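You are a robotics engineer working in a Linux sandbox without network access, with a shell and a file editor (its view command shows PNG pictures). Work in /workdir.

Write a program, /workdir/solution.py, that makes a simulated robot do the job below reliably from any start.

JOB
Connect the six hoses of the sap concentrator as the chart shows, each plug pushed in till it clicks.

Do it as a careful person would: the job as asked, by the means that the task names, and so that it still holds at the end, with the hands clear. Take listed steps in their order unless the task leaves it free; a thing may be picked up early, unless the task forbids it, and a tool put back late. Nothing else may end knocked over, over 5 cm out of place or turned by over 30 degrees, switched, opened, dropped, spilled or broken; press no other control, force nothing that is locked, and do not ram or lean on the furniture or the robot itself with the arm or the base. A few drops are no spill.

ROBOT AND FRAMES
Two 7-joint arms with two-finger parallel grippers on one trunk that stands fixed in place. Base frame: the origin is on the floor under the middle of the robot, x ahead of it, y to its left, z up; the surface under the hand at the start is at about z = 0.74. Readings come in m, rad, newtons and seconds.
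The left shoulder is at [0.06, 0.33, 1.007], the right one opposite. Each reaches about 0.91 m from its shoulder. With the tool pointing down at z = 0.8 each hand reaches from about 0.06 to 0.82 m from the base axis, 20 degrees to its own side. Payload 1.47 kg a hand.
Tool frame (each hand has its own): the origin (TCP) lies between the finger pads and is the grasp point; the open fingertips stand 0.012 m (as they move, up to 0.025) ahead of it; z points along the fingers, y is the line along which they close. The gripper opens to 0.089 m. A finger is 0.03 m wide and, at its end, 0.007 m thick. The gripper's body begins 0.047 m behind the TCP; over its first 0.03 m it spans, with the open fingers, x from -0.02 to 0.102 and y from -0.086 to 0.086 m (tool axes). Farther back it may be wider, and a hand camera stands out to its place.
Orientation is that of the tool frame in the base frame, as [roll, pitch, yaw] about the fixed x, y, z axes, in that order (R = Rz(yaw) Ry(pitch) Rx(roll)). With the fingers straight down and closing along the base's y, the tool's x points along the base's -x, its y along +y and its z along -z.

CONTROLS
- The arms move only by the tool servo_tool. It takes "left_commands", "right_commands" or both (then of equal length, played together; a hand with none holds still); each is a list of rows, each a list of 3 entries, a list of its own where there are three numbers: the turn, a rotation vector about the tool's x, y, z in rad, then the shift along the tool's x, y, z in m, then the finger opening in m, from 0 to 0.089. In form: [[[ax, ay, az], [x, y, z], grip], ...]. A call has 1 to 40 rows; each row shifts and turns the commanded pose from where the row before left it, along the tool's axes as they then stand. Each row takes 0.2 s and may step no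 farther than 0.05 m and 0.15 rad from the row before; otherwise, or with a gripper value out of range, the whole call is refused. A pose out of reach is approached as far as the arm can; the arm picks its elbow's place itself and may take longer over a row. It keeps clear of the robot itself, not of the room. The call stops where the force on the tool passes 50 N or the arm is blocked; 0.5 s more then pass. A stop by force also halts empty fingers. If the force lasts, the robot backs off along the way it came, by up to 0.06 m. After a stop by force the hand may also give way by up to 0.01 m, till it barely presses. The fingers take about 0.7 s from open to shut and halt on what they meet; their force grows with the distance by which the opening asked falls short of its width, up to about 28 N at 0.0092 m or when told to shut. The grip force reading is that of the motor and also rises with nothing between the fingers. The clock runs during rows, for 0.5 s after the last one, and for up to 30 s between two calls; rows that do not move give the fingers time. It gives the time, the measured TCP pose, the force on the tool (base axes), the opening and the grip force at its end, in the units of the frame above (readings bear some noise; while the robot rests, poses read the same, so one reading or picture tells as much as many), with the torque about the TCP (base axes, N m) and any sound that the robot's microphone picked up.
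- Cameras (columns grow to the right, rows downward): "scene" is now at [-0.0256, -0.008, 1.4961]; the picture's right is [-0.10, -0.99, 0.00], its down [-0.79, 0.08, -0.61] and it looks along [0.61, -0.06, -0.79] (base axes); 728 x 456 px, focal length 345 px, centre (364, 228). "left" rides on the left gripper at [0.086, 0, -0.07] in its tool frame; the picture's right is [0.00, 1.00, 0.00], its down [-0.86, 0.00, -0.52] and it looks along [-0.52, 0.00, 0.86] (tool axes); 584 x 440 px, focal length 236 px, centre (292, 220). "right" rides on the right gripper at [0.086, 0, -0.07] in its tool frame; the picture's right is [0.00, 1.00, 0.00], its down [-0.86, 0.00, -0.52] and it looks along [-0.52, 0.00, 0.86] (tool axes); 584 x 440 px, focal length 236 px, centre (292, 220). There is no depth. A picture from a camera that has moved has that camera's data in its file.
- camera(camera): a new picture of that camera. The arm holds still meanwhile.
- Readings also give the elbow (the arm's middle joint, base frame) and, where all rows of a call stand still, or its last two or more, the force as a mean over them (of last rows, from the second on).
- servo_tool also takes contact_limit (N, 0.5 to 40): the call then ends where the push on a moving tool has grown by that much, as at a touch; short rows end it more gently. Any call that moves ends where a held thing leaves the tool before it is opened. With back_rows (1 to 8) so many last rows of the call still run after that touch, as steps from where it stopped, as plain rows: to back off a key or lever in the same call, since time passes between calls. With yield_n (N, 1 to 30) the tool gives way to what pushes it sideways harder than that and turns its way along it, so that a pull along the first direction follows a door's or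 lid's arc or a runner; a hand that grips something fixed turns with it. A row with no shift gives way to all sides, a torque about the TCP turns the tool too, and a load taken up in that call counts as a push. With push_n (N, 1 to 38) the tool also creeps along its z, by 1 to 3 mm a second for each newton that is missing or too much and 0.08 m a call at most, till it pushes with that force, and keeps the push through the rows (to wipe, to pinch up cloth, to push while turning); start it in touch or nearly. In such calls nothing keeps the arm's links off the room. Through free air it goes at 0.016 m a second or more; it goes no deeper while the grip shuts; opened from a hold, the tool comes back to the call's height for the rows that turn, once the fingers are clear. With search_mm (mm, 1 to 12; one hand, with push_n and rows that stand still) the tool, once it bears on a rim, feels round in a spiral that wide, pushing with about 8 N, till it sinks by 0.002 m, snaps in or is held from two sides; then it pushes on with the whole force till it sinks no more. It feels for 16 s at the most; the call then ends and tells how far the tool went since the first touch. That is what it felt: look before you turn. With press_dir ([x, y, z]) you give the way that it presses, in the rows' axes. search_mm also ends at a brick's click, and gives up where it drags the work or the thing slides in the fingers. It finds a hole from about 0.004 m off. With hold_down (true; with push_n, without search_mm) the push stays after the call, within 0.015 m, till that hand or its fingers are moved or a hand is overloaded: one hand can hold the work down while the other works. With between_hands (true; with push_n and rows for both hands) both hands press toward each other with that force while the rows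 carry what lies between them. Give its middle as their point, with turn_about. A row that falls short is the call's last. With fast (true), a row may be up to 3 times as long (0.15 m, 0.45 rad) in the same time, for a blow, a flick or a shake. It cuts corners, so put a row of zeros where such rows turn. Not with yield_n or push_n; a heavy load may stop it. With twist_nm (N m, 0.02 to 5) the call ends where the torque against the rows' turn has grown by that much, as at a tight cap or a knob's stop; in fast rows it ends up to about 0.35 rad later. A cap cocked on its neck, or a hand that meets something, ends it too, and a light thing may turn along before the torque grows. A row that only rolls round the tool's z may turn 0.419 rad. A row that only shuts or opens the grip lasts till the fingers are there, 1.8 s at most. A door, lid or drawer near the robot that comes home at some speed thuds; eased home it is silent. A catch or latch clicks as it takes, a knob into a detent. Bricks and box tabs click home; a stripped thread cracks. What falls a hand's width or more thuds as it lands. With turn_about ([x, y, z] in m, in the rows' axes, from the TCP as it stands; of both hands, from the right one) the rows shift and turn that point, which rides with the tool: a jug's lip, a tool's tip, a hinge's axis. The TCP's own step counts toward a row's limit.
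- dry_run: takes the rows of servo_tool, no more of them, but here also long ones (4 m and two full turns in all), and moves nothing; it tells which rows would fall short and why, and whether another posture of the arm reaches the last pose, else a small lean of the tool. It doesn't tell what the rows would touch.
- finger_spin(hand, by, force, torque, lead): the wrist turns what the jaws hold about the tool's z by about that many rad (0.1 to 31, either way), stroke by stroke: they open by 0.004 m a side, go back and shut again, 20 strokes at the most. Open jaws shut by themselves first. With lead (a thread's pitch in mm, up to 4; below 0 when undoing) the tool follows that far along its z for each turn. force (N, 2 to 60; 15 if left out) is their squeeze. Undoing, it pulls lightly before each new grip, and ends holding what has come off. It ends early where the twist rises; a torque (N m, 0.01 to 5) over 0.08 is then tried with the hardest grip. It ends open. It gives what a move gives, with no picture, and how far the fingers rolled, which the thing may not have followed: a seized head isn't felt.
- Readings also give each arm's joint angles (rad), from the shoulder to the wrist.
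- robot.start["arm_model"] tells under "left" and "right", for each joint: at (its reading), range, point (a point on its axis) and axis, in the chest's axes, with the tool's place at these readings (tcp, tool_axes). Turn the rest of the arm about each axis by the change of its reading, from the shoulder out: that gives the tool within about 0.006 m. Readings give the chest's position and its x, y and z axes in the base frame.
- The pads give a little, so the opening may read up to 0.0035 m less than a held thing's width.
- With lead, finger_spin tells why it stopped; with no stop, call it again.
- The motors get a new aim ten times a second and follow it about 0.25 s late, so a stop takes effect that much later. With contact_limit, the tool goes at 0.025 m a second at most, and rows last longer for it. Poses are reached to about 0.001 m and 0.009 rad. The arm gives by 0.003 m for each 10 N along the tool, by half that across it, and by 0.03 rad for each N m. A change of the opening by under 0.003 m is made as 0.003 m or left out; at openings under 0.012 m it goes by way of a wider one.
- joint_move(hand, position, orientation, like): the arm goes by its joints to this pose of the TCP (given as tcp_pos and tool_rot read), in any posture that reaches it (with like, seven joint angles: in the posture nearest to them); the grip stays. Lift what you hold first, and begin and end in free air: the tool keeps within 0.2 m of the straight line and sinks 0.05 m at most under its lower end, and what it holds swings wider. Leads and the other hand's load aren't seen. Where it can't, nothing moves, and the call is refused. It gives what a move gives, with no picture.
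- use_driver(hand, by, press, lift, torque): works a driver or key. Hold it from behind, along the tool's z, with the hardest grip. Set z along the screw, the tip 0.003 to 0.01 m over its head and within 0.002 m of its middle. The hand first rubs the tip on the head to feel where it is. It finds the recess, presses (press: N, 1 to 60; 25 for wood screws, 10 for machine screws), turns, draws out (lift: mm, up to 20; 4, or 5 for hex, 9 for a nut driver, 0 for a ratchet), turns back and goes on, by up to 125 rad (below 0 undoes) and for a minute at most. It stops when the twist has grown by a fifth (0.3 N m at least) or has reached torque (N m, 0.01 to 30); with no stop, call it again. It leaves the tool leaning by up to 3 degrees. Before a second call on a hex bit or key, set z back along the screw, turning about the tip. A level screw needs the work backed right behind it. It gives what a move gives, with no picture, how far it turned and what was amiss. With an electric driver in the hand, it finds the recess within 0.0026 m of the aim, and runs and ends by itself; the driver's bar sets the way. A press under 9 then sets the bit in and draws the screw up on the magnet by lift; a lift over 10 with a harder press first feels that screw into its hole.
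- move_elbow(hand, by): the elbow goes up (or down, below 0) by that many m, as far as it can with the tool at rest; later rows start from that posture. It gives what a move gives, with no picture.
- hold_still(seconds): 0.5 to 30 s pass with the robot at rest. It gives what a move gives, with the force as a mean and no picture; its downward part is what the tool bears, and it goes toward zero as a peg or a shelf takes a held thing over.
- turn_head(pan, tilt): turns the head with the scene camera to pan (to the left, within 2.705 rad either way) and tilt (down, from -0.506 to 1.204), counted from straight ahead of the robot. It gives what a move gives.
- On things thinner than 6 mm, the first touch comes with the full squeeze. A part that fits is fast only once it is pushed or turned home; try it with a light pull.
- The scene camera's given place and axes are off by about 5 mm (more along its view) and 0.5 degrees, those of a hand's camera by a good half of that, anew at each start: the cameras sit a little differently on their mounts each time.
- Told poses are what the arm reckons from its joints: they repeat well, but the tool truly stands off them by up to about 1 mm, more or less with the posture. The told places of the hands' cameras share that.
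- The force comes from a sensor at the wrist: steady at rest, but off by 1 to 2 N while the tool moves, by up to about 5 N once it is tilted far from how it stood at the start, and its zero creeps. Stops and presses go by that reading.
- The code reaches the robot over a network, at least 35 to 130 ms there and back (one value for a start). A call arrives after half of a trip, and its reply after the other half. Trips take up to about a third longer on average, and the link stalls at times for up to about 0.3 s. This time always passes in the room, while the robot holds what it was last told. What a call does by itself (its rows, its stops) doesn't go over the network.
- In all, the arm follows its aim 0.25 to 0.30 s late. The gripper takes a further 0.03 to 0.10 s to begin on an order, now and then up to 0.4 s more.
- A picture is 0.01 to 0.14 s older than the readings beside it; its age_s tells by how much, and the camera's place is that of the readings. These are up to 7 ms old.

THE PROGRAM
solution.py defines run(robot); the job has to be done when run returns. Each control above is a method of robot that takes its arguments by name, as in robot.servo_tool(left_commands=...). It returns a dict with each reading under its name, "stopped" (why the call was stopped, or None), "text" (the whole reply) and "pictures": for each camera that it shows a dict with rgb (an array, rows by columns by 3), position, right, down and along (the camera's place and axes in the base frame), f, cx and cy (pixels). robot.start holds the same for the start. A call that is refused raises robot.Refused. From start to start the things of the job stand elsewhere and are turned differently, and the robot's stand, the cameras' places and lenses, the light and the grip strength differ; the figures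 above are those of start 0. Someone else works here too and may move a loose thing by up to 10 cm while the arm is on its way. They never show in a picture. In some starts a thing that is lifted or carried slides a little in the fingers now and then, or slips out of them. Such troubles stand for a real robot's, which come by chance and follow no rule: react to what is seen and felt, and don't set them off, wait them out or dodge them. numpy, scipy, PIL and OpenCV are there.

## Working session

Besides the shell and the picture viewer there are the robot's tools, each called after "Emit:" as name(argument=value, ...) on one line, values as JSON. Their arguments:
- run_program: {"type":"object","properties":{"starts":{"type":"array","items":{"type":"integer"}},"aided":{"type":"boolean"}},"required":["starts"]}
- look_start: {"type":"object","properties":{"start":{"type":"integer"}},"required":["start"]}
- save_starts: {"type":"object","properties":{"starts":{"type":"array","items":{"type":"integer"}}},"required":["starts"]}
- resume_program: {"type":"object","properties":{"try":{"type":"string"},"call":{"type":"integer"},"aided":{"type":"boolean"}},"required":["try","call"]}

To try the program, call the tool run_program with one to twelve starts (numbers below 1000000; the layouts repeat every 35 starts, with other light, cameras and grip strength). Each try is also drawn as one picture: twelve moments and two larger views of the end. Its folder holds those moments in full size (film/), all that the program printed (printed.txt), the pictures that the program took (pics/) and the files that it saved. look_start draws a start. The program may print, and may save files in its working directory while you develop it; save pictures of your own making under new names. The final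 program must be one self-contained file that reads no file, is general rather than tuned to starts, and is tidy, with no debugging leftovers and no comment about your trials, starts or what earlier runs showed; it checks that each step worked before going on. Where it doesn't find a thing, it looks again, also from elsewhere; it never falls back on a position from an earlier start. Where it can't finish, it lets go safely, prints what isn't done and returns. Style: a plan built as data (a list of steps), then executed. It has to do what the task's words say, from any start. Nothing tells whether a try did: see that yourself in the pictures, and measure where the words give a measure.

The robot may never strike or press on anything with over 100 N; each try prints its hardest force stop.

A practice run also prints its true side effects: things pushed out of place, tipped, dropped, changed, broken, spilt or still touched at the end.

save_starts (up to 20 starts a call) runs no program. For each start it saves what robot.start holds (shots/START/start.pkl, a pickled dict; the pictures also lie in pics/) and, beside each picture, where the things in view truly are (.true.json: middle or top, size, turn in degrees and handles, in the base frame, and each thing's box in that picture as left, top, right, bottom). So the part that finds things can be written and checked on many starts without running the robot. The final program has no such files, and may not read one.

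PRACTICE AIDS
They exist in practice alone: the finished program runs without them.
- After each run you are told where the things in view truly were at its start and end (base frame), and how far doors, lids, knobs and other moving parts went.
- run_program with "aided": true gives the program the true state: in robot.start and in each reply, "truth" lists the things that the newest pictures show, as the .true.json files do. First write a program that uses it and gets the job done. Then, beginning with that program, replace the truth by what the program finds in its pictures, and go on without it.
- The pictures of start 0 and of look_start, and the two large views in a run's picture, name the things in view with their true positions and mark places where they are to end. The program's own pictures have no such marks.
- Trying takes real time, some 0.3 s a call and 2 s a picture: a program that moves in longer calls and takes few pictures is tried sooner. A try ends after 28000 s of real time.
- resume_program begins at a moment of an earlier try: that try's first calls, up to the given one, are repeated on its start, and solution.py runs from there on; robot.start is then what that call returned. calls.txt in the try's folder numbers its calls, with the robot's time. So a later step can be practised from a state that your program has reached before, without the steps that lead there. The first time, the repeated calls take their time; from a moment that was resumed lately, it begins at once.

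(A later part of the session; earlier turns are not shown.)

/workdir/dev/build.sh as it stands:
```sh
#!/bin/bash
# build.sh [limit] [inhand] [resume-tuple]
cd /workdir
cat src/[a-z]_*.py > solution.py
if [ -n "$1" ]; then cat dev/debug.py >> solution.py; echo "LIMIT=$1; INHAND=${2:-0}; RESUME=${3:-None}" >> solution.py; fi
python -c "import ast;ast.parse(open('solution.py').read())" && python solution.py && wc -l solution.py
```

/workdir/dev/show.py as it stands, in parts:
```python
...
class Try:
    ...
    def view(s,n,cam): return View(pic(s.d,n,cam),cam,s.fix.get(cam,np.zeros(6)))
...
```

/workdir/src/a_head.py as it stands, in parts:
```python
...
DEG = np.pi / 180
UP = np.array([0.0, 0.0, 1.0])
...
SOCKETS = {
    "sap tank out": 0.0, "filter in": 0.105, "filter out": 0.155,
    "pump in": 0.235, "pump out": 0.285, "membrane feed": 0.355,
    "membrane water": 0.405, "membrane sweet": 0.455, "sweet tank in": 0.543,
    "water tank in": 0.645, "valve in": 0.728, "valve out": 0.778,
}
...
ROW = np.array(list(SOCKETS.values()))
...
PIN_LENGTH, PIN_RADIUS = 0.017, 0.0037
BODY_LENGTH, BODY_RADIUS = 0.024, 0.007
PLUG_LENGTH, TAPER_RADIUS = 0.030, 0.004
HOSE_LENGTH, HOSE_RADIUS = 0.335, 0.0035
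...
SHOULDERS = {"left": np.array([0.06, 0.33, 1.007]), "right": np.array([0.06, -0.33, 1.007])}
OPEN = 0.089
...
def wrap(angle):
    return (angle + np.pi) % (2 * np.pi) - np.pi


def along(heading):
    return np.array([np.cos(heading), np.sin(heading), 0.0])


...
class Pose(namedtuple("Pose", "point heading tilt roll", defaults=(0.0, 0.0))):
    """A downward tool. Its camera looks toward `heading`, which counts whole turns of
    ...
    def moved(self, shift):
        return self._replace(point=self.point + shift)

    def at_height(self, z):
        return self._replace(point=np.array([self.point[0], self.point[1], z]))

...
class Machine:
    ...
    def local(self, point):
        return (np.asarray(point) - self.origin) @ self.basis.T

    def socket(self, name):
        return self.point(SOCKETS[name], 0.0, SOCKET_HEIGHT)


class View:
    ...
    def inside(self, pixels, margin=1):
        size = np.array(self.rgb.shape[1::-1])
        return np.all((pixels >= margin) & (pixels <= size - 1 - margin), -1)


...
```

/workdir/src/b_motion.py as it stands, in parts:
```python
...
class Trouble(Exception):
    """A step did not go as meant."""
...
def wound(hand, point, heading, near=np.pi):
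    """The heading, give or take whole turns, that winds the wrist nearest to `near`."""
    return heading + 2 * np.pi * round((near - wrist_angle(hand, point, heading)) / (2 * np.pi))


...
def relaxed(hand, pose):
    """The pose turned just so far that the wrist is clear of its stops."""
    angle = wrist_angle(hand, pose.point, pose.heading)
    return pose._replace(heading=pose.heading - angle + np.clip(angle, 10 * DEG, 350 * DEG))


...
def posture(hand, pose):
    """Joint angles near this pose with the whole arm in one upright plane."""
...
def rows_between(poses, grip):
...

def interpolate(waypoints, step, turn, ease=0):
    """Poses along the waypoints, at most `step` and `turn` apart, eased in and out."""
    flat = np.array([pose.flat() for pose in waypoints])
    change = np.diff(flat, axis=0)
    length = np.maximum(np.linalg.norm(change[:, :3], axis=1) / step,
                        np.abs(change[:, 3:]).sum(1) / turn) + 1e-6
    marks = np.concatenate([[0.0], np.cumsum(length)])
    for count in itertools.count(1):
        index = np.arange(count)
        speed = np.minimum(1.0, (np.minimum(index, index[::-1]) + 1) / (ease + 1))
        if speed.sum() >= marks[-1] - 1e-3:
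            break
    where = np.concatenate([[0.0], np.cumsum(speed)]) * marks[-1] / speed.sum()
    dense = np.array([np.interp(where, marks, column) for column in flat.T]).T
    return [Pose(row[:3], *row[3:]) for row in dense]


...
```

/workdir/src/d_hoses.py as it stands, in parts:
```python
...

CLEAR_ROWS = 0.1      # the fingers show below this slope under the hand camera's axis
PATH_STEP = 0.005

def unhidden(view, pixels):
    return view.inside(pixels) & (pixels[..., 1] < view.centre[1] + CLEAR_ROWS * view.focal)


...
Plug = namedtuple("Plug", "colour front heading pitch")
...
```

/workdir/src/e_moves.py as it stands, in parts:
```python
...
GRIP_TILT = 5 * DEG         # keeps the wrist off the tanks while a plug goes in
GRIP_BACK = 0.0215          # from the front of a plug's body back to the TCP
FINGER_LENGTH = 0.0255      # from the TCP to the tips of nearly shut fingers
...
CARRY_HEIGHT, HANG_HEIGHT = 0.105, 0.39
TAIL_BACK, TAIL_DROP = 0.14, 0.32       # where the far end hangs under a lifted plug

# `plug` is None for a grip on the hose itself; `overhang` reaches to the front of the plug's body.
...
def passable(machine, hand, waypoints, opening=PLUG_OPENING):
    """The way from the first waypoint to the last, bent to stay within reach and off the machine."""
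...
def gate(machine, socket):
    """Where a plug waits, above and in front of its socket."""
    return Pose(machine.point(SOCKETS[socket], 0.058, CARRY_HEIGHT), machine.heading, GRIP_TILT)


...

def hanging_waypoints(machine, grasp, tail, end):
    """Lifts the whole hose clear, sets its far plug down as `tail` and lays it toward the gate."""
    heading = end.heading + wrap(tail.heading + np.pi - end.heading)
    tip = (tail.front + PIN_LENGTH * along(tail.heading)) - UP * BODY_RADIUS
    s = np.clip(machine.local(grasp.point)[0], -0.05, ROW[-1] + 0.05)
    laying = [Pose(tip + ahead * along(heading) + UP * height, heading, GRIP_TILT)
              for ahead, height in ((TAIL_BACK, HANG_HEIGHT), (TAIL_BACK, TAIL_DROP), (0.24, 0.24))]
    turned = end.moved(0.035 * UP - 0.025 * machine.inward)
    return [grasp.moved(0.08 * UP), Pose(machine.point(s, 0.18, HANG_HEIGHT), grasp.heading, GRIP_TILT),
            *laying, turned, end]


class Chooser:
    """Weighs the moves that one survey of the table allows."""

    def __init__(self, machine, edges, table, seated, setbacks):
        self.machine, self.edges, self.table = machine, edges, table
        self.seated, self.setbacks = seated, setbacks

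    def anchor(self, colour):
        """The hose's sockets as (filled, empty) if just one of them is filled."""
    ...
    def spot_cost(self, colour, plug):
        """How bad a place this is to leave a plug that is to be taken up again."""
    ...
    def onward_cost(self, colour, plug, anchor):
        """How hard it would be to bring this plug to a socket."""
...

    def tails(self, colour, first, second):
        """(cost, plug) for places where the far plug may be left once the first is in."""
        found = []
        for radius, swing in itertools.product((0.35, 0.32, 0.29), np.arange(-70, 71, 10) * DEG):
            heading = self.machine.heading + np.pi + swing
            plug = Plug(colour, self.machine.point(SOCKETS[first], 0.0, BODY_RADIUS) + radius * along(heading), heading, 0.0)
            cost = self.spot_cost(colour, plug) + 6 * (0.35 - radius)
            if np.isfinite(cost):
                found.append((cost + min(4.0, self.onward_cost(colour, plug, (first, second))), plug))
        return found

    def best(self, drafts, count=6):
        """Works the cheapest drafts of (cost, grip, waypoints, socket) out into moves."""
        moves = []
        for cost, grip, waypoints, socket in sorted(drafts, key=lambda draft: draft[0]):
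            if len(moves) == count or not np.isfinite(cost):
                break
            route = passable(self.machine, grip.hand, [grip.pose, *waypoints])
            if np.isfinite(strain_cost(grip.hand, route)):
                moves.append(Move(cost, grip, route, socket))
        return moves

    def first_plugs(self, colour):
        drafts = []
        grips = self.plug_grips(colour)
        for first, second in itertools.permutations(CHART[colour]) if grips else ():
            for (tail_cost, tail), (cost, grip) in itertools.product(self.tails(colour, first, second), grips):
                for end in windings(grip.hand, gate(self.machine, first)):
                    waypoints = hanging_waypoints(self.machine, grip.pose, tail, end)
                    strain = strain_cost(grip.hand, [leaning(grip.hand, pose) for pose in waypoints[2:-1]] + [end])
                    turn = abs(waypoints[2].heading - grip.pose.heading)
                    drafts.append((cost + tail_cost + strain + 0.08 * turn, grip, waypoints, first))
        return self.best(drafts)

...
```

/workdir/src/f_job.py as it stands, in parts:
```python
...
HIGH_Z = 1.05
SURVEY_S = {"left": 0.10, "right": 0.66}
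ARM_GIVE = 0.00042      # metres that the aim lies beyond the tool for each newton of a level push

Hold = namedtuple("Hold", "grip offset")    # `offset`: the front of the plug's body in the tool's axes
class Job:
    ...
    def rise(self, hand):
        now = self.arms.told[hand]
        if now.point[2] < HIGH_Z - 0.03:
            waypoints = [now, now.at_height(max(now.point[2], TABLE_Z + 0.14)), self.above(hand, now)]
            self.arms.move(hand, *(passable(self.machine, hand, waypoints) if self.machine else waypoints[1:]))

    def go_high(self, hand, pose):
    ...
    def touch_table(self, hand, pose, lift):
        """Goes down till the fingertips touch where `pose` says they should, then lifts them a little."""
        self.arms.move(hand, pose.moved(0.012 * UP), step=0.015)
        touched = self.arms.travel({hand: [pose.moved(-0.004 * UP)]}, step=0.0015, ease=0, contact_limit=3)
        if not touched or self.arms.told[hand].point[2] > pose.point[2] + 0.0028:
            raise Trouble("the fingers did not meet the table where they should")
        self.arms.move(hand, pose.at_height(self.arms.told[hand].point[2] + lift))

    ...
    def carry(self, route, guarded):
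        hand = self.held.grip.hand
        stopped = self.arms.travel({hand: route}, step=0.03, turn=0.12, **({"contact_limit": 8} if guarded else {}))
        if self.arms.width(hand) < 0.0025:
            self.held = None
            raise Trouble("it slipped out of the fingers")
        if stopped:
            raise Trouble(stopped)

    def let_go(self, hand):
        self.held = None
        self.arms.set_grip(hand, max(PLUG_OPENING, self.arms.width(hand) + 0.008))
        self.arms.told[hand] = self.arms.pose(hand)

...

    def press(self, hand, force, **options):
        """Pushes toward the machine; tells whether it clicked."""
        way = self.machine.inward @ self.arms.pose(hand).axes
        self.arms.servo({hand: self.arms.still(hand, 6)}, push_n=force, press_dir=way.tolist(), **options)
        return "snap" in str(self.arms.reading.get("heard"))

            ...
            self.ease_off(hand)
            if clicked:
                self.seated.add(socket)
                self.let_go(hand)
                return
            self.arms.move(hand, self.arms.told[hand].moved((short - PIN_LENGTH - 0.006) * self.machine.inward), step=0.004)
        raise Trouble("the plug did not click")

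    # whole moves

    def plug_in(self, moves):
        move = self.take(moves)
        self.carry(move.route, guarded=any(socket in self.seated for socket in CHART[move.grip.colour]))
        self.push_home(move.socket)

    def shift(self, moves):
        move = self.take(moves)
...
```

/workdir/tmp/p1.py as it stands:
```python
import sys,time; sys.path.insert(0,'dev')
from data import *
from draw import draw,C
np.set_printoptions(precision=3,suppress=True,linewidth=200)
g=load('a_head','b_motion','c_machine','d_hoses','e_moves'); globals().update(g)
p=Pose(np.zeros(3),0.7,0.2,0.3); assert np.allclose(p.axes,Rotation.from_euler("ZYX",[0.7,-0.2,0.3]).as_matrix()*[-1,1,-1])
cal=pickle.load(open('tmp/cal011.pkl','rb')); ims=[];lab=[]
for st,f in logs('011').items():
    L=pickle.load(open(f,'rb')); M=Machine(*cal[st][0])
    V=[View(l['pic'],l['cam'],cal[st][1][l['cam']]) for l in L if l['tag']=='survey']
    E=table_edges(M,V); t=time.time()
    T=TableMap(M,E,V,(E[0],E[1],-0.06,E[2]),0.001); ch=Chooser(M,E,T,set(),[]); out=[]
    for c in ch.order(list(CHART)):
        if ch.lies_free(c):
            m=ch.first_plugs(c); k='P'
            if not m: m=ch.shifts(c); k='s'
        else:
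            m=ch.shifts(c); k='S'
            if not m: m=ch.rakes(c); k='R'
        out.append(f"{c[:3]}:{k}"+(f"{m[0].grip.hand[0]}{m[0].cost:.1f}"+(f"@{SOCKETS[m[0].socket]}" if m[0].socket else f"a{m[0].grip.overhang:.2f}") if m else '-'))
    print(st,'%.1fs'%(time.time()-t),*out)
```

Emit:
resume_program(try="runs/013_start16", call=112, aided=true)

```text
start 16: the program ran to its end; ended at 258 s after 22 calls; force stops 0; side effects: sap black hose a is still touched; picture: runs/015_start16/film.png
truly, at the start (base frame, m): green hose middle [0.426, 0.157, 0.747]; green hose plug middle [0.36, 0.324, 0.747], turned -51.0 degrees; green hose plug middle [0.436, -0.029, 0.747], turned -3.0 degrees; red hose middle [0.639, -0.369, 0.744]; red hose plug middle [0.625, -0.181, 0.747], turned 6.0 degrees; red hose plug middle [0.654, -0.557, 0.747], turned 6.0 degrees; black hose middle [0.46, 0.228, 0.747]; black hose plug middle [0.49, 0.41, 0.747], turned -18.0 degrees; black hose plug middle [0.501, 0.053, 0.747], turned -61.0 degrees; blue hose middle [0.534, -0.392, 0.744]; blue hose plug middle [0.553, -0.204, 0.747], turned -4.0 degrees; blue hose plug middle [0.514, -0.579, 0.747], turned -5.0 degrees; orange hose middle [0.567, 0.156, 0.744]; orange hose plug middle [0.545, 0.344, 0.747], turned 9.0 degrees; orange hose plug middle [0.589, -0.031, 0.747], turned 9.0 degrees; yellow hose middle [0.518, -0.301, 0.744]
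truly, at the end (base frame, m): green hose middle [0.531, 0.206, 0.782]; green hose plug middle [0.6, 0.334, 0.796], turned -96.0 degrees; green hose plug middle [0.622, 0.1, 0.796], turned -85.0 degrees; red hose middle [0.569, -0.378, 0.744]; red hose plug middle [0.625, -0.198, 0.747], turned -17.0 degrees; red hose plug middle [0.543, -0.564, 0.747], turned 3.0 degrees; black hose middle [0.428, 0.128, 0.775]; black hose plug middle [0.578, 0.177, 0.825], turned 49.0 degrees; black hose plug middle [0.4, -0.007, 0.747], turned -153.0 degrees; blue hose middle [0.534, -0.392, 0.744]; blue hose plug middle [0.553, -0.204, 0.747], turned -4.0 degrees; blue hose plug middle [0.514, -0.579, 0.747], turned -5.0 degrees; orange hose middle [0.516, 0.154, 0.744]; orange hose plug middle [0.482, 0.338, 0.747], turned 0.0 degrees; orange hose plug middle [0.588, -0.019, 0.747], turned 25.0 degrees; yellow hose middle [0.518, -0.301, 0.744]
6 [-50. 178. 374.] 57 tail [-16. 229.  25.] 10
8 [ 52. 172. 390.] 52 tail [ 62. 221.  41.] 13
w [ 52. 172. 389.] 52 tail [111. 217.  40.] 3
10 [170. 161. 389.] 46 tail [172. 216.  41.] 14
11 [229. 156. 389.] 43 tail [235. 214.  41.] 12
12 [282. 151. 384.] 40 tail [291. 211.  35.] 11
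13 [282. 151. 326.] 40 tail [318. 219.  19.] 41
14 [255. 119. 286.] 40 tail [321. 221.  17.] 50
15 [226.  84. 249.] 40 tail [323. 219.  16.] 54
16 [195.  77. 203.] 26 tail [320. 222.  15.] 55
18 [155.  58. 105.] 0 tail [322. 237.   7.] 90
```

```bash
cd /workdir; python - <<'E'
import re
def sub(s,a,b,n=1):
    assert a in s,a
    return s.replace(a,b) if n==0 else s.replace(a,b,n)
s=open('src/b_motion.py').read()
a=s.index('def interpolate'); 
s=s[:a]+'''def interpolate(waypoints, step, turn, smooth=1):
    """Poses along the waypoints, at most `step` and `turn` apart, each the mean of `smooth` in a row."""
    flat = np.array([pose.flat() for pose in waypoints])
    change = np.diff(flat, axis=0)
    length = np.maximum(np.linalg.norm(change[:, :3], axis=1) / step,
                        np.abs(change[:, 3:]).sum(1) / turn) + 1e-6
    marks = np.concatenate([[0.0], np.cumsum(length)])
    where = np.pad(np.linspace(0.0, marks[-1], int(np.ceil(marks[-1])) + 1), smooth - 1, mode="edge")
    dense = [np.convolve(np.interp(where, marks, column), np.ones(smooth) / smooth, "valid") for column in flat.T]
    return [Pose(row[:3], *row[3:]) for row in np.transpose(dense)]


def mismatch(pose, other):
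    """The distance and the angle between two poses."""
    difference = np.abs(pose.flat() - other.flat())
    return np.linalg.norm(difference[:3]), difference[3:].max()


class Arms:
    """Moves the hands and keeps their latest readings."""

    def __init__(self, robot):
        self.robot = robot
        self.reading = robot.start
        self.grip = {hand: min(OPEN, self.width(hand)) for hand in SHOULDERS}

    def pose(self, hand):
        point = np.array(self.reading[hand + "_tcp_pos"])
        axes = Rotation.from_euler("xyz", self.reading[hand + "_tool_rot"]).as_matrix()
        heading, pitch, roll = Rotation.from_matrix(axes * [-1.0, 1.0, -1.0]).as_euler("ZYX")
        joint = self.reading[hand + "_joint angles"][6]
        near = np.pi + (joint if hand == "left" else -joint)
        return Pose(point, wound(hand, point, heading, near), -pitch, roll)

    def width(self, hand):
        return self.reading[hand + "_grip_width"]

    def force(self, hand):
        return np.array(self.reading.get(hand + "_mean force", self.reading[hand + "_contact_force"]))

    def servo(self, rows, **options):
        self.reading = self.robot.servo_tool(
            **{hand + "_commands": part for hand, part in rows.items()}, **options)
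        return self.reading["stopped"]

    def still(self, hand, count):
        return [[[0.0] * 3, [0.0] * 3, float(self.grip[hand])] for _ in range(count)]

    def set_grip(self, hand, opening):
        self.grip[hand] = opening
        self.servo({hand: self.still(hand, 2)})

    def travel(self, paths, step=0.045, turn=0.14, smooth=3, **options):
        """Takes each hand through its waypoints; tells why it stopped, if it did."""
        rows = {hand: rows_between(interpolate([self.pose(hand), *path], step, turn, smooth), self.grip[hand])
                for hand, path in paths.items()}
        count = max(map(len, rows.values()))
        for hand, part in rows.items():
            part += self.still(hand, count - len(part))
        for first in range(0, count, 40):
            stopped = self.servo({hand: part[first:first + 40] for hand, part in rows.items()}, **options)
            if stopped:
                return stopped
        for hand, path in paths.items():
            distance, angle = mismatch(self.pose(hand), path[-1])
            if distance > 0.012 or angle > 0.08:
                return f"the {hand} hand fell short"
        return None

    def move(self, hand, *path, **options):
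        stopped = self.travel({hand: path}, **options)
        if stopped:
            raise Trouble(stopped)

    def move_exactly(self, hand, pose, **options):
        self.move(hand, pose, **options)
        for _ in range(2):
            distance, angle = mismatch(self.pose(hand), pose)
            if distance + 0.03 * angle > 0.0007:
                self.move(hand, pose, smooth=1)

    def can_follow(self, hand, *path):
        poses = interpolate([self.pose(hand), *path], 0.12, 0.5)
        try:
            reply = self.robot.dry_run(**{hand + "_commands": rows_between(poses, self.grip[hand])})
        except self.robot.Refused:
            return False
        return not any("fall short" in key for key in reply)

    def swing(self, hand, pose):
        """Goes to a pose high over the table by the joints, which also sets the elbow upright."""
        for _ in range(3):
            try:
                self.reading = self.robot.joint_move(
                    hand=hand, position=pose.point.tolist(), like=posture(hand, pose),
                    orientation=Rotation.from_matrix(pose.axes).as_euler("xyz").tolist())
            except self.robot.Refused:
                continue
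            if self.reading["stopped"]:
                raise Trouble(self.reading["stopped"])
            return
        self.move(hand, pose)
'''
open('src/b_motion.py','w').write(s)

s=open('src/d_hoses.py').read()
s=sub(s,'''CLEAR_ROWS = 0.1      # the fingers show below this slope under the hand camera's axis
''','')
s=sub(s,'''    return view.inside(pixels) & (pixels[..., 1] < view.centre[1] + CLEAR_ROWS * view.focal)''','''    """Which pixels of a hand camera lie above the fingers or between them."""
    across, down = np.moveaxis((pixels - view.centre) / view.focal, -1, 0)
    return view.inside(pixels) & ((down < 0.1) | ((np.abs(across) < 0.07) & (down < 0.4)))''')
open('src/d_hoses.py','w').write(s)

s=open('src/e_moves.py').read()
s=sub(s,'GRIP_BACK = 0.0215 ','GRIP_BACK = 0.023  ')
s=sub(s,'''TAIL_BACK, TAIL_DROP = 0.14, 0.32       # where the far end hangs under a lifted plug
''','''TAIL_BACK = 0.09            # how far behind a lifted plug its hose hangs down
BOW_RADIUS = 0.09           # of the curve in which a hose leaves its socket
''')
a=s.index('def hanging_waypoints'); b=s.index('class Chooser')
s=s[:a]+'''def laid_hose(machine, socket, swing, length):
    """The point and heading this far along a hose that curves from its socket by `swing`, then runs straight."""
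    turned = np.clip(swing, -length / BOW_RADIUS, length / BOW_RADIUS)
    straight = length - BOW_RADIUS * abs(turned)
    s = np.sign(swing) * BOW_RADIUS * (1 - np.cos(turned)) + straight * np.sin(turned)
    d = BOW_RADIUS * np.sin(abs(turned)) + straight * np.cos(turned)
    return machine.point(SOCKETS[socket] + s, PLUG_LENGTH + d, BODY_RADIUS), machine.heading + np.pi + turned


def hanging_waypoints(machine, hand, grasp, socket, swing, end):
    """Lifts the whole hose clear, then lays it down from its far plug toward the socket's gate."""
    laying = []
    for length, height in ((0.40, HANG_HEIGHT), (0.30, 0.31), (0.22, 0.23), (0.16, 0.16)):
        point, heading = laid_hose(machine, socket, swing, length)
        heading = end.heading + min(1.0, length / 0.3) * wrap(heading + np.pi - end.heading)
        pose = Pose(point, heading, GRIP_TILT).at_height(machine.origin[2] + height)
        heading = relaxed(hand, pose.moved(TAIL_BACK * along(heading))).heading
        laying.append(pose._replace(heading=heading).moved(TAIL_BACK * along(heading)))
    s = np.clip(machine.local(grasp.point)[0], -0.05, ROW[-1] + 0.05)
    return [grasp.moved(0.08 * UP), Pose(machine.point(s, 0.17, HANG_HEIGHT), grasp.heading, GRIP_TILT), *laying, end]


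'''+s[b:]
a=s.index('    def tails('); b=s.index('    def best(')
s=s[:a]+'''    def tails(self, colour, first, second):
        """(cost, swing) for the ways the hose may be left lying once its first plug is in."""
        found = []
        for swing in np.array([-85, -77, -70, -63, -56, 56, 63, 70, 77, 85]) * DEG:
            plug = Plug(colour, *laid_hose(self.machine, first, swing, HOSE_LENGTH + 0.015), 0.0)
            cost = self.spot_cost(colour, plug)
            if np.isfinite(cost):
                found.append((cost + min(4.0, self.onward_cost(colour, plug, (first, second))), swing))
        return found

'''+s[b:]
s=sub(s,'''            for (tail_cost, tail), (cost, grip) in''','''            for (tail_cost, swing), (cost, grip) in''')
s=sub(s,'''                    waypoints = hanging_waypoints(self.machine, grip.pose, tail, end)
''','''                    waypoints = hanging_waypoints(self.machine, grip.hand, grip.pose, first, swing, end)
''')
s=sub(s,'''                    drafts.append((cost + tail_cost + strain + 0.08 * turn, grip, waypoints, first))''','''                    askew = abs(waypoints[2].heading - end.heading - swing)
                    drafts.append((cost + tail_cost + strain + 0.08 * turn + 0.6 * askew, grip, waypoints, first))''')
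open('src/e_moves.py','w').write(s)

s=open('src/f_job.py').read()
s=s.replace('self.arms.told[hand] = self.arms.pose(hand)','@@').replace('        @@\n','')
s=re.sub(r'self\.arms\.told\[([a-z.]+)\]',r'self.arms.pose(\1)',s)
s=sub(s,'''ARM_GIVE = 0.00042      # metres that the aim lies beyond the tool for each newton of a level push
''','')
s=s.replace('ease=0','smooth=1')
s=sub(s,'''            self.arms.move(hand, *(passable(self.machine, hand, waypoints) if self.machine else waypoints[1:]))
''','''            stopped = self.arms.travel({hand: passable(self.machine, hand, waypoints) if self.machine else waypoints[1:]})
            if self.arms.pose(hand).point[2] < HIGH_Z - 0.03:
                raise Trouble(stopped)
''')
s=sub(s,'''        self.arms.move(hand, pose.moved(0.012 * UP), step=0.015)
        touched = self.arms.travel({hand: [pose.moved(-0.004 * UP)]}, step=0.0015,''','''        self.arms.move_exactly(hand, pose.moved(0.016 * UP), step=0.015)
        touched = self.arms.travel({hand: [pose.moved(-0.004 * UP)]}, step=0.002,''')
s=sub(s,'''        self.arms.move(hand, pose.at_height(self.arms.pose(hand).point[2] + lift))''','''        self.arms.move(hand, self.arms.pose(hand).moved(lift * UP), smooth=1)''')
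s=sub(s,'''step=0.03, turn=0.12, **(''','''step=0.03, turn=0.12, smooth=2 if guarded else 5,
                                   **(''')
a=s.index('    def press(self'); b=s.index('    # whole moves')
s=s[:a]+'''    def press(self, hand, force, rows=6, **options):
        """Pushes toward the machine; tells whether it clicked."""
        way = self.machine.inward @ self.arms.pose(hand).axes
        self.arms.servo({hand: self.arms.still(hand, rows)}, push_n=force, press_dir=way.tolist(), **options)
        return "snap" in str(self.arms.reading.get("heard"))

    def ease_off(self, hand):
        for rows in (10, 5, 5):
            self.press(hand, 1, rows, yield_n=1)
            if np.linalg.norm(self.arms.force(hand)) < 4:
                break

    def push_home(self, socket):
        grip, offset = self.held
        hand = grip.hand
        heading = self.arms.pose(hand).heading
        home = Pose(self.machine.socket(socket), heading + wrap(self.machine.heading - heading),
                    grip.pose.tilt - grip.plug.pitch, grip.pose.roll)
        home = home.moved(-home.axes @ offset)

        def depth():
            return PIN_LENGTH - (home.point - self.arms.pose(hand).point) @ self.machine.inward

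        self.arms.move_exactly(hand, home.moved(-(PIN_LENGTH + 0.006) * self.machine.inward), step=0.012)
        clicked = self.press(hand, 10, yield_n=2)
        if not clicked and depth() < 0.002:
            clicked = self.press(hand, 10, search_mm=6)
        for force in (22, 32, 38, 38):
            if clicked or depth() < 0.002:
                break
            clicked = self.press(hand, force, yield_n=2)
        self.ease_off(hand)
        if not clicked:
            self.arms.move(hand, self.arms.pose(hand).moved(-(depth() + 0.015) * self.machine.inward), step=0.004)
            raise Trouble("the plug did not click")
        self.seated.add(socket)
        self.let_go(hand)

'''+s[b:]
open('src/f_job.py','w').write(s)
E
python tmp/p1.py; dev/build.sh 40 1
```

```text
0 3.0s yel:Pr1.7@0.778 ora:Pr3.5@0.728 gre:Sl0.4a0.02 bla:Pr0.8@0.355 blu:Pr2.1@0.405 red:Rr0.0a0.04
1 3.6s gre:Pr0.8@0.235 bla:Pr0.8@0.355 blu:Pr1.4@0.645 yel:Sr0.4a0.02 red:Rr0.9a0.04 ora:Rr0.1a0.05
4 3.1s blu:Pr0.8@0.645 ora:Sl0.6a0.02 red:Pr2.2@0.285 bla:Pl0.4@0.155 gre:Rl0.7a0.04 yel:Sr2.2a0.10
6 1.5s gre:Pl2.0@0.235 red:Pl2.1@0.285 bla:Pl1.1@0.155 yel:Pr0.7@0.778 blu:Pr0.8@0.645 ora:Rl0.6a0.03
9 3.1s blu:Pr0.6@0.645 yel:Pr1.4@0.543 ora:Pl1.9@0.455 bla:Pl0.6@0.155 gre:Sl1.3a0.05 red:Sr1.8a0.12
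12 2.5s ora:Sl0.4a0.02 red:Pl1.0@0.105 bla:Pr0.8@0.355 gre:Pl0.3@0.0 yel:Pr3.5@0.778 blu:Pr1.7@0.405
16 2.2s gre:Pl0.8@0.0 bla:Pl0.8@0.155 blu:Pr1.2@0.645 yel:Pr2.0@0.778 red:Rr0.1a0.04 ora:Rl0.0a0.04
17 3.6s gre:Pl1.0@0.235 yel:Sr0.5a0.02 blu:Pr2.7@0.405 ora:Sr0.3a0.02 bla:Pr0.5@0.355 red:Rr0.7a0.04
26 3.6s bla:Pl1.3@0.155 gre:Sr0.7a0.02 red:Pr1.9@0.285 yel:Pr2.5@0.543 blu:Pr1.3@0.405 ora:Rl0.7a0.05
31 3.4s gre:Pl0.4@0.0 red:Pr1.9@0.285 bla:Pr0.8@0.355 blu:Pr1.1@0.645 yel:Sr0.9a0.05 ora:Rl0.8a0.09
33 1.5s gre:Pl0.4@0.0 red:Pl1.2@0.105 bla:Pl0.5@0.155 yel:Pr2.7@0.543 blu:Pr0.5@0.645 ora:Rl0.0a0.04
34 2.5s gre:Pl1.0@0.235 bla:Pr0.4@0.355 yel:Pr1.6@0.778 blu:Pr1.4@0.645 ora:Rl0.9a0.09 red:Rr0.0a0.04
1480 solution.py
```

```bash
cd /workdir && ls && wc -l src/*.py dev/*.py && cat dev/build.sh && cat src/a_head.py src/b_motion.py
```

```text
dev
log.txt
pics
runs
shots
solution.py
src
start0
tmp
  138 src/a_head.py
  180 src/b_motion.py
  101 src/c_machine.py
  293 src/d_hoses.py
  319 src/e_moves.py
  357 src/f_job.py
   53 dev/base.py
   47 dev/collect.py
   14 dev/data.py
   91 dev/debug.py
   15 dev/draw.py
   15 dev/e1.py
   20 dev/e2.py
   11 dev/e3.py
   17 dev/e4.py
   31 dev/e5.py
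   14 dev/e6.py
   22 dev/e7.py
    9 dev/e8.py
   15 dev/e9.py
   24 dev/kin.py
   14 dev/mont.py
   39 dev/show.py
   15 dev/vis.py
 1854 total
#!/bin/bash
# build.sh [limit] [inhand] [resume-tuple]
cd /workdir
cat src/[a-z]_*.py > solution.py
if [ -n "$1" ]; then cat dev/debug.py >> solution.py; echo "LIMIT=$1; INHAND=${2:-0}; RESUME=${3:-None}" >> solution.py; fi
python -c "import ast;ast.parse(open('solution.py').read())" && python solution.py && wc -l solution.py
"""Connects the six hoses of the sap concentrator as its chart shows."""
import itertools
from collections import namedtuple

import cv2
import numpy as np
from scipy import ndimage, optimize
from scipy.spatial.transform import Rotation

DEG = np.pi / 180
UP = np.array([0.0, 0.0, 1.0])

# Sockets by their distance from the leftmost one, along the row of panels.
SOCKETS = {
    "sap tank out": 0.0, "filter in": 0.105, "filter out": 0.155,
    "pump in": 0.235, "pump out": 0.285, "membrane feed": 0.355,
    "membrane water": 0.405, "membrane sweet": 0.455, "sweet tank in": 0.543,
    "water tank in": 0.645, "valve in": 0.728, "valve out": 0.778,
}
CHART = {
    "green": ("sap tank out", "pump in"),
    "red": ("pump out", "filter in"),
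    "black": ("filter out", "membrane feed"),
    "blue": ("membrane water", "water tank in"),
    "orange": ("membrane sweet", "valve in"),
    "yellow": ("valve out", "sweet tank in"),
}
ROW = np.array(list(SOCKETS.values()))

TABLE_Z = 0.74
MACHINE_ENDS = (-0.082, 0.84)
SOCKET_HEIGHT = 0.0555
RING_RADIUS = 0.0095
# A plug along its axis, from the front of its body: the pin lies ahead, the taper behind.
PIN_LENGTH, PIN_RADIUS = 0.017, 0.0037
BODY_LENGTH, BODY_RADIUS = 0.024, 0.007
PLUG_LENGTH, TAPER_RADIUS = 0.030, 0.004
HOSE_LENGTH, HOSE_RADIUS = 0.335, 0.0035
# Hue, its leeway and saturation, all measured against the table's own colour.
TINTS = {"red": (1 * DEG, 16 * DEG, 1.4), "orange": (27 * DEG, 16 * DEG, 1.2), "yellow": (57 * DEG, 19 * DEG, 1.1),
         "green": (142 * DEG, 30 * DEG, 0.9), "blue": (-136 * DEG, 30 * DEG, 1.3)}
SHOULDERS = {"left": np.array([0.06, 0.33, 1.007]), "right": np.array([0.06, -0.33, 1.007])}
OPEN = 0.089


# ---------------------------------------------------------------- geometry

def wrap(angle):
    return (angle + np.pi) % (2 * np.pi) - np.pi


def along(heading):
    return np.array([np.cos(heading), np.sin(heading), 0.0])


def bearing(vector):
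    return float(np.arctan2(vector[1], vector[0]))


class Pose(namedtuple("Pose", "point heading tilt roll", defaults=(0.0, 0.0))):
    """A downward tool. Its camera looks toward `heading`, which counts whole turns of
    the wrist; `tilt` leans the fingers that way and `roll` leans them to the left."""

    @property
    def axes(self):
        (ch, ct, cr), (sh, st, sr) = np.cos(self[1:]), np.sin(self[1:])
        ahead, left = np.array([ch * ct, sh * ct, st]), np.array([-sh, ch, 0.0])
        down = np.array([ch * st, sh * st, -ct])
        return np.array([-ahead, cr * left - sr * down, cr * down + sr * left]).T

    def moved(self, shift):
        return self._replace(point=self.point + shift)

    def at_height(self, z):
        return self._replace(point=np.array([self.point[0], self.point[1], z]))

    def flat(self):
        return np.array([*self.point, self.heading, self.tilt, self.roll])


class Machine:
    """The row of panels: s runs along it to the right, d away from it, h above the table."""

    def __init__(self, x, y, heading, table=TABLE_Z):
        self.origin = np.array([x, y, table])
        self.heading = heading
        self.inward = along(heading)
        self.right = along(heading - np.pi / 2)
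        self.basis = np.array([self.right, -self.inward, UP])

    def point(self, s, d, h=0.0):
        return self.origin + np.stack(np.broadcast_arrays(s, d, h), -1) @ self.basis

    def local(self, point):
        return (np.asarray(point) - self.origin) @ self.basis.T

    def socket(self, name):
        return self.point(SOCKETS[name], 0.0, SOCKET_HEIGHT)


class View:
    """A picture with the camera that took it; `fix` corrects the camera's mounting."""

    def __init__(self, picture, name, fix=np.zeros(6)):
        self.name = name
        self.picture = picture
        self.rgb = np.asarray(picture["rgb"], np.float32)
        self.focal = float(picture["f"])
        self.centre = np.array([picture["cx"], picture["cy"]]) - 0.5
        told = np.array([picture["right"], picture["down"], picture["along"]]).T
        self.told = (np.array(picture["position"], float), Rotation.from_matrix(told).as_matrix())
        self.correct(fix)

    def correct(self, fix):
        position, axes = self.told
        self.position = position + axes @ fix[:3]
        self.axes = axes @ Rotation.from_rotvec(fix[3:]).as_matrix()

    def project(self, points):
        seen = (np.asarray(points) - self.position) @ self.axes
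        return self.centre + self.focal * seen[..., :2] / np.maximum(seen[..., 2:], 1e-3)

    def onto(self, pixels, point, normal):
        """Where the rays through these pixels meet a plane."""
        flat = (np.asarray(pixels) - self.centre) / self.focal
        rays = np.concatenate([flat, np.ones_like(flat[..., :1])], -1) @ self.axes.T
        return self.position + rays * (((point - self.position) @ normal) / (rays @ normal))[..., None]

    def inside(self, pixels, margin=1):
        size = np.array(self.rgb.shape[1::-1])
        return np.all((pixels >= margin) & (pixels <= size - 1 - margin), -1)


def sample(image, pixels):
    """Bilinear values of an image at an array of rows of pixels."""
    return cv2.remap(image, pixels.astype(np.float32), None, cv2.INTER_LINEAR,
                     borderMode=cv2.BORDER_REPLICATE)


# ---------------------------------------------------------------- motion

WRIST_RANGE, ELBOW_HELP = 175 * DEG, 22 * DEG


class Trouble(Exception):
    """A step did not go as meant."""


def wrist_angle(hand, point, heading):
    """How far the wrist is wound: its joint allows nearly 0 to one whole turn."""
    return heading - bearing(point - SHOULDERS[hand])


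def wound(hand, point, heading, near=np.pi):
    """The heading, give or take whole turns, that winds the wrist nearest to `near`."""
    return heading + 2 * np.pi * round((near - wrist_angle(hand, point, heading)) / (2 * np.pi))


def windings(hand, pose):
    """The pose with each winding of the wrist that the elbow can help it into."""
    heading = wound(hand, pose.point, pose.heading)
    headings = [heading + turn for turn in (0.0, -2 * np.pi, 2 * np.pi)]
    return [pose._replace(heading=heading) for heading in headings
            if abs(wrist_angle(hand, pose.point, heading) - np.pi) < WRIST_RANGE + ELBOW_HELP]


def relaxed(hand, pose):
    """The pose turned just so far that the wrist is clear of its stops."""
    angle = wrist_angle(hand, pose.point, pose.heading)
    return pose._replace(heading=pose.heading - angle + np.clip(angle, 10 * DEG, 350 * DEG))


def arm_span(hand, pose):
    """The distance from the shoulder to the wrist."""
    x, y, z = pose.point - 0.247 * pose.axes[:, 2] - SHOULDERS[hand]
    return float(np.hypot(np.hypot(x, y) - 0.076, z))


def effort(hand, pose):
    """0 for a pose well within the arm's range, 1 at its limit."""
    span = arm_span(hand, pose)
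    strain = abs(wrist_angle(hand, pose.point, pose.heading) - np.pi) - WRIST_RANGE
    across = -np.sign(SHOULDERS[hand][1]) * bearing(pose.point - SHOULDERS[hand])
    return max(0.0, (span - 0.52) / 0.12, (0.22 - span) / 0.1, strain / ELBOW_HELP, (across - 45 * DEG) / (35 * DEG))


def leaning(hand, pose):
    """The pose with the fingers leaning outward where the arm would not reach otherwise."""
    lean = np.clip((arm_span(hand, pose) - 0.59) / 0.2, 0.0, 25 * DEG)
    angle = wrist_angle(hand, pose.point, pose.heading)
    return pose._replace(tilt=pose.tilt + lean * np.cos(angle), roll=pose.roll - lean * np.sin(angle))


def posture(hand, pose):
    """Joint angles near this pose with the whole arm in one upright plane."""
    upper, fore = 0.298, 0.351
    offset = pose.point - SHOULDERS[hand]
    out, up = np.hypot(*offset[:2]) - 0.076, offset[2] + 0.247
    bend = np.arccos(np.clip((out ** 2 + up ** 2 - upper ** 2 - fore ** 2) / (2 * upper * fore), -1, 1))
    shoulder = np.arctan2(out, up) - np.arctan2(fore * np.sin(bend), upper + fore * np.cos(bend)) - 10 * DEG
    elbow = bend + 23 * DEG
    side = np.sign(SHOULDERS[hand][1])
    wrist = np.clip(wrist_angle(hand, pose.point, pose.heading) - np.pi, -3.0, 3.0)
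    return [float(angle) for angle in
            (-side * bearing(offset), shoulder, 0, elbow, 0, np.pi - shoulder - elbow, side * wrist)]


def rows_between(poses, grip):
    rows = []
    for before, after in zip(poses, poses[1:]):
        axes = before.axes
        turn = Rotation.from_matrix(axes.T @ after.axes).as_rotvec()
        rows.append([turn.tolist(), (axes.T @ (after.point - before.point)).tolist(), float(grip)])
    return rows


def interpolate(waypoints, step, turn, smooth=1):
    """Poses along the waypoints, at most `step` and `turn` apart, each the mean of `smooth` in a row."""
    flat = np.array([pose.flat() for pose in waypoints])
    change = np.diff(flat, axis=0)
    length = np.maximum(np.linalg.norm(change[:, :3], axis=1) / step,
                        np.abs(change[:, 3:]).sum(1) / turn) + 1e-6
    marks = np.concatenate([[0.0], np.cumsum(length)])
    where = np.pad(np.linspace(0.0, marks[-1], int(np.ceil(marks[-1])) + 1), smooth - 1, mode="edge")
    dense = [np.convolve(np.interp(where, marks, column), np.ones(smooth) / smooth, "valid") for column in flat.T]
    return [Pose(row[:3], *row[3:]) for row in np.transpose(dense)]


def mismatch(pose, other):
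    """The distance and the angle between two poses."""
    difference = np.abs(pose.flat() - other.flat())
    return np.linalg.norm(difference[:3]), difference[3:].max()


class Arms:
    """Moves the hands and keeps their latest readings."""

    def __init__(self, robot):
        self.robot = robot
        self.reading = robot.start
        self.grip = {hand: min(OPEN, self.width(hand)) for hand in SHOULDERS}

    def pose(self, hand):
        point = np.array(self.reading[hand + "_tcp_pos"])
        axes = Rotation.from_euler("xyz", self.reading[hand + "_tool_rot"]).as_matrix()
        heading, pitch, roll = Rotation.from_matrix(axes * [-1.0, 1.0, -1.0]).as_euler("ZYX")
        joint = self.reading[hand + "_joint angles"][6]
        near = np.pi + (joint if hand == "left" else -joint)
        return Pose(point, wound(hand, point, heading, near), -pitch, roll)

    def width(self, hand):
        return self.reading[hand + "_grip_width"]

    def force(self, hand):
        return np.array(self.reading.get(hand + "_mean force", self.reading[hand + "_contact_force"]))

    def servo(self, rows, **options):
        self.reading = self.robot.servo_tool(
            **{hand + "_commands": part for hand, part in rows.items()}, **options)
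        return self.reading["stopped"]

    def still(self, hand, count):
        return [[[0.0] * 3, [0.0] * 3, float(self.grip[hand])] for _ in range(count)]

    def set_grip(self, hand, opening):
        self.grip[hand] = opening
        self.servo({hand: self.still(hand, 2)})

    def travel(self, paths, step=0.045, turn=0.14, smooth=3, **options):
        """Takes each hand through its waypoints; tells why it stopped, if it did."""
        rows = {hand: rows_between(interpolate([self.pose(hand), *path], step, turn, smooth), self.grip[hand])
                for hand, path in paths.items()}
        count = max(map(len, rows.values()))
        for hand, part in rows.items():
            part += self.still(hand, count - len(part))
        for first in range(0, count, 40):
            stopped = self.servo({hand: part[first:first + 40] for hand, part in rows.items()}, **options)
            if stopped:
                return stopped
        for hand, path in paths.items():
            distance, angle = mismatch(self.pose(hand), path[-1])
            if distance > 0.012 or angle > 0.08:
                return f"the {hand} hand fell short"
        return None

    def move(self, hand, *path, **options):
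        stopped = self.travel({hand: path}, **options)
        if stopped:
            raise Trouble(stopped)

    def move_exactly(self, hand, pose, **options):
        self.move(hand, pose, **options)
        for _ in range(2):
            distance, angle = mismatch(self.pose(hand), pose)
            if distance + 0.03 * angle > 0.0007:
                self.move(hand, pose, smooth=1)

    def can_follow(self, hand, *path):
        poses = interpolate([self.pose(hand), *path], 0.12, 0.5)
        try:
            reply = self.robot.dry_run(**{hand + "_commands": rows_between(poses, self.grip[hand])})
        except self.robot.Refused:
            return False
        return not any("fall short" in key for key in reply)

    def swing(self, hand, pose):
        """Goes to a pose high over the table by the joints, which also sets the elbow upright."""
        for _ in range(3):
            try:
                self.reading = self.robot.joint_move(
                    hand=hand, position=pose.point.tolist(), like=posture(hand, pose),
                    orientation=Rotation.from_matrix(pose.axes).as_euler("xyz").tolist())
            except self.robot.Refused:
                continue
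            if self.reading["stopped"]:
                raise Trouble(self.reading["stopped"])
            return
        self.move(hand, pose)
```

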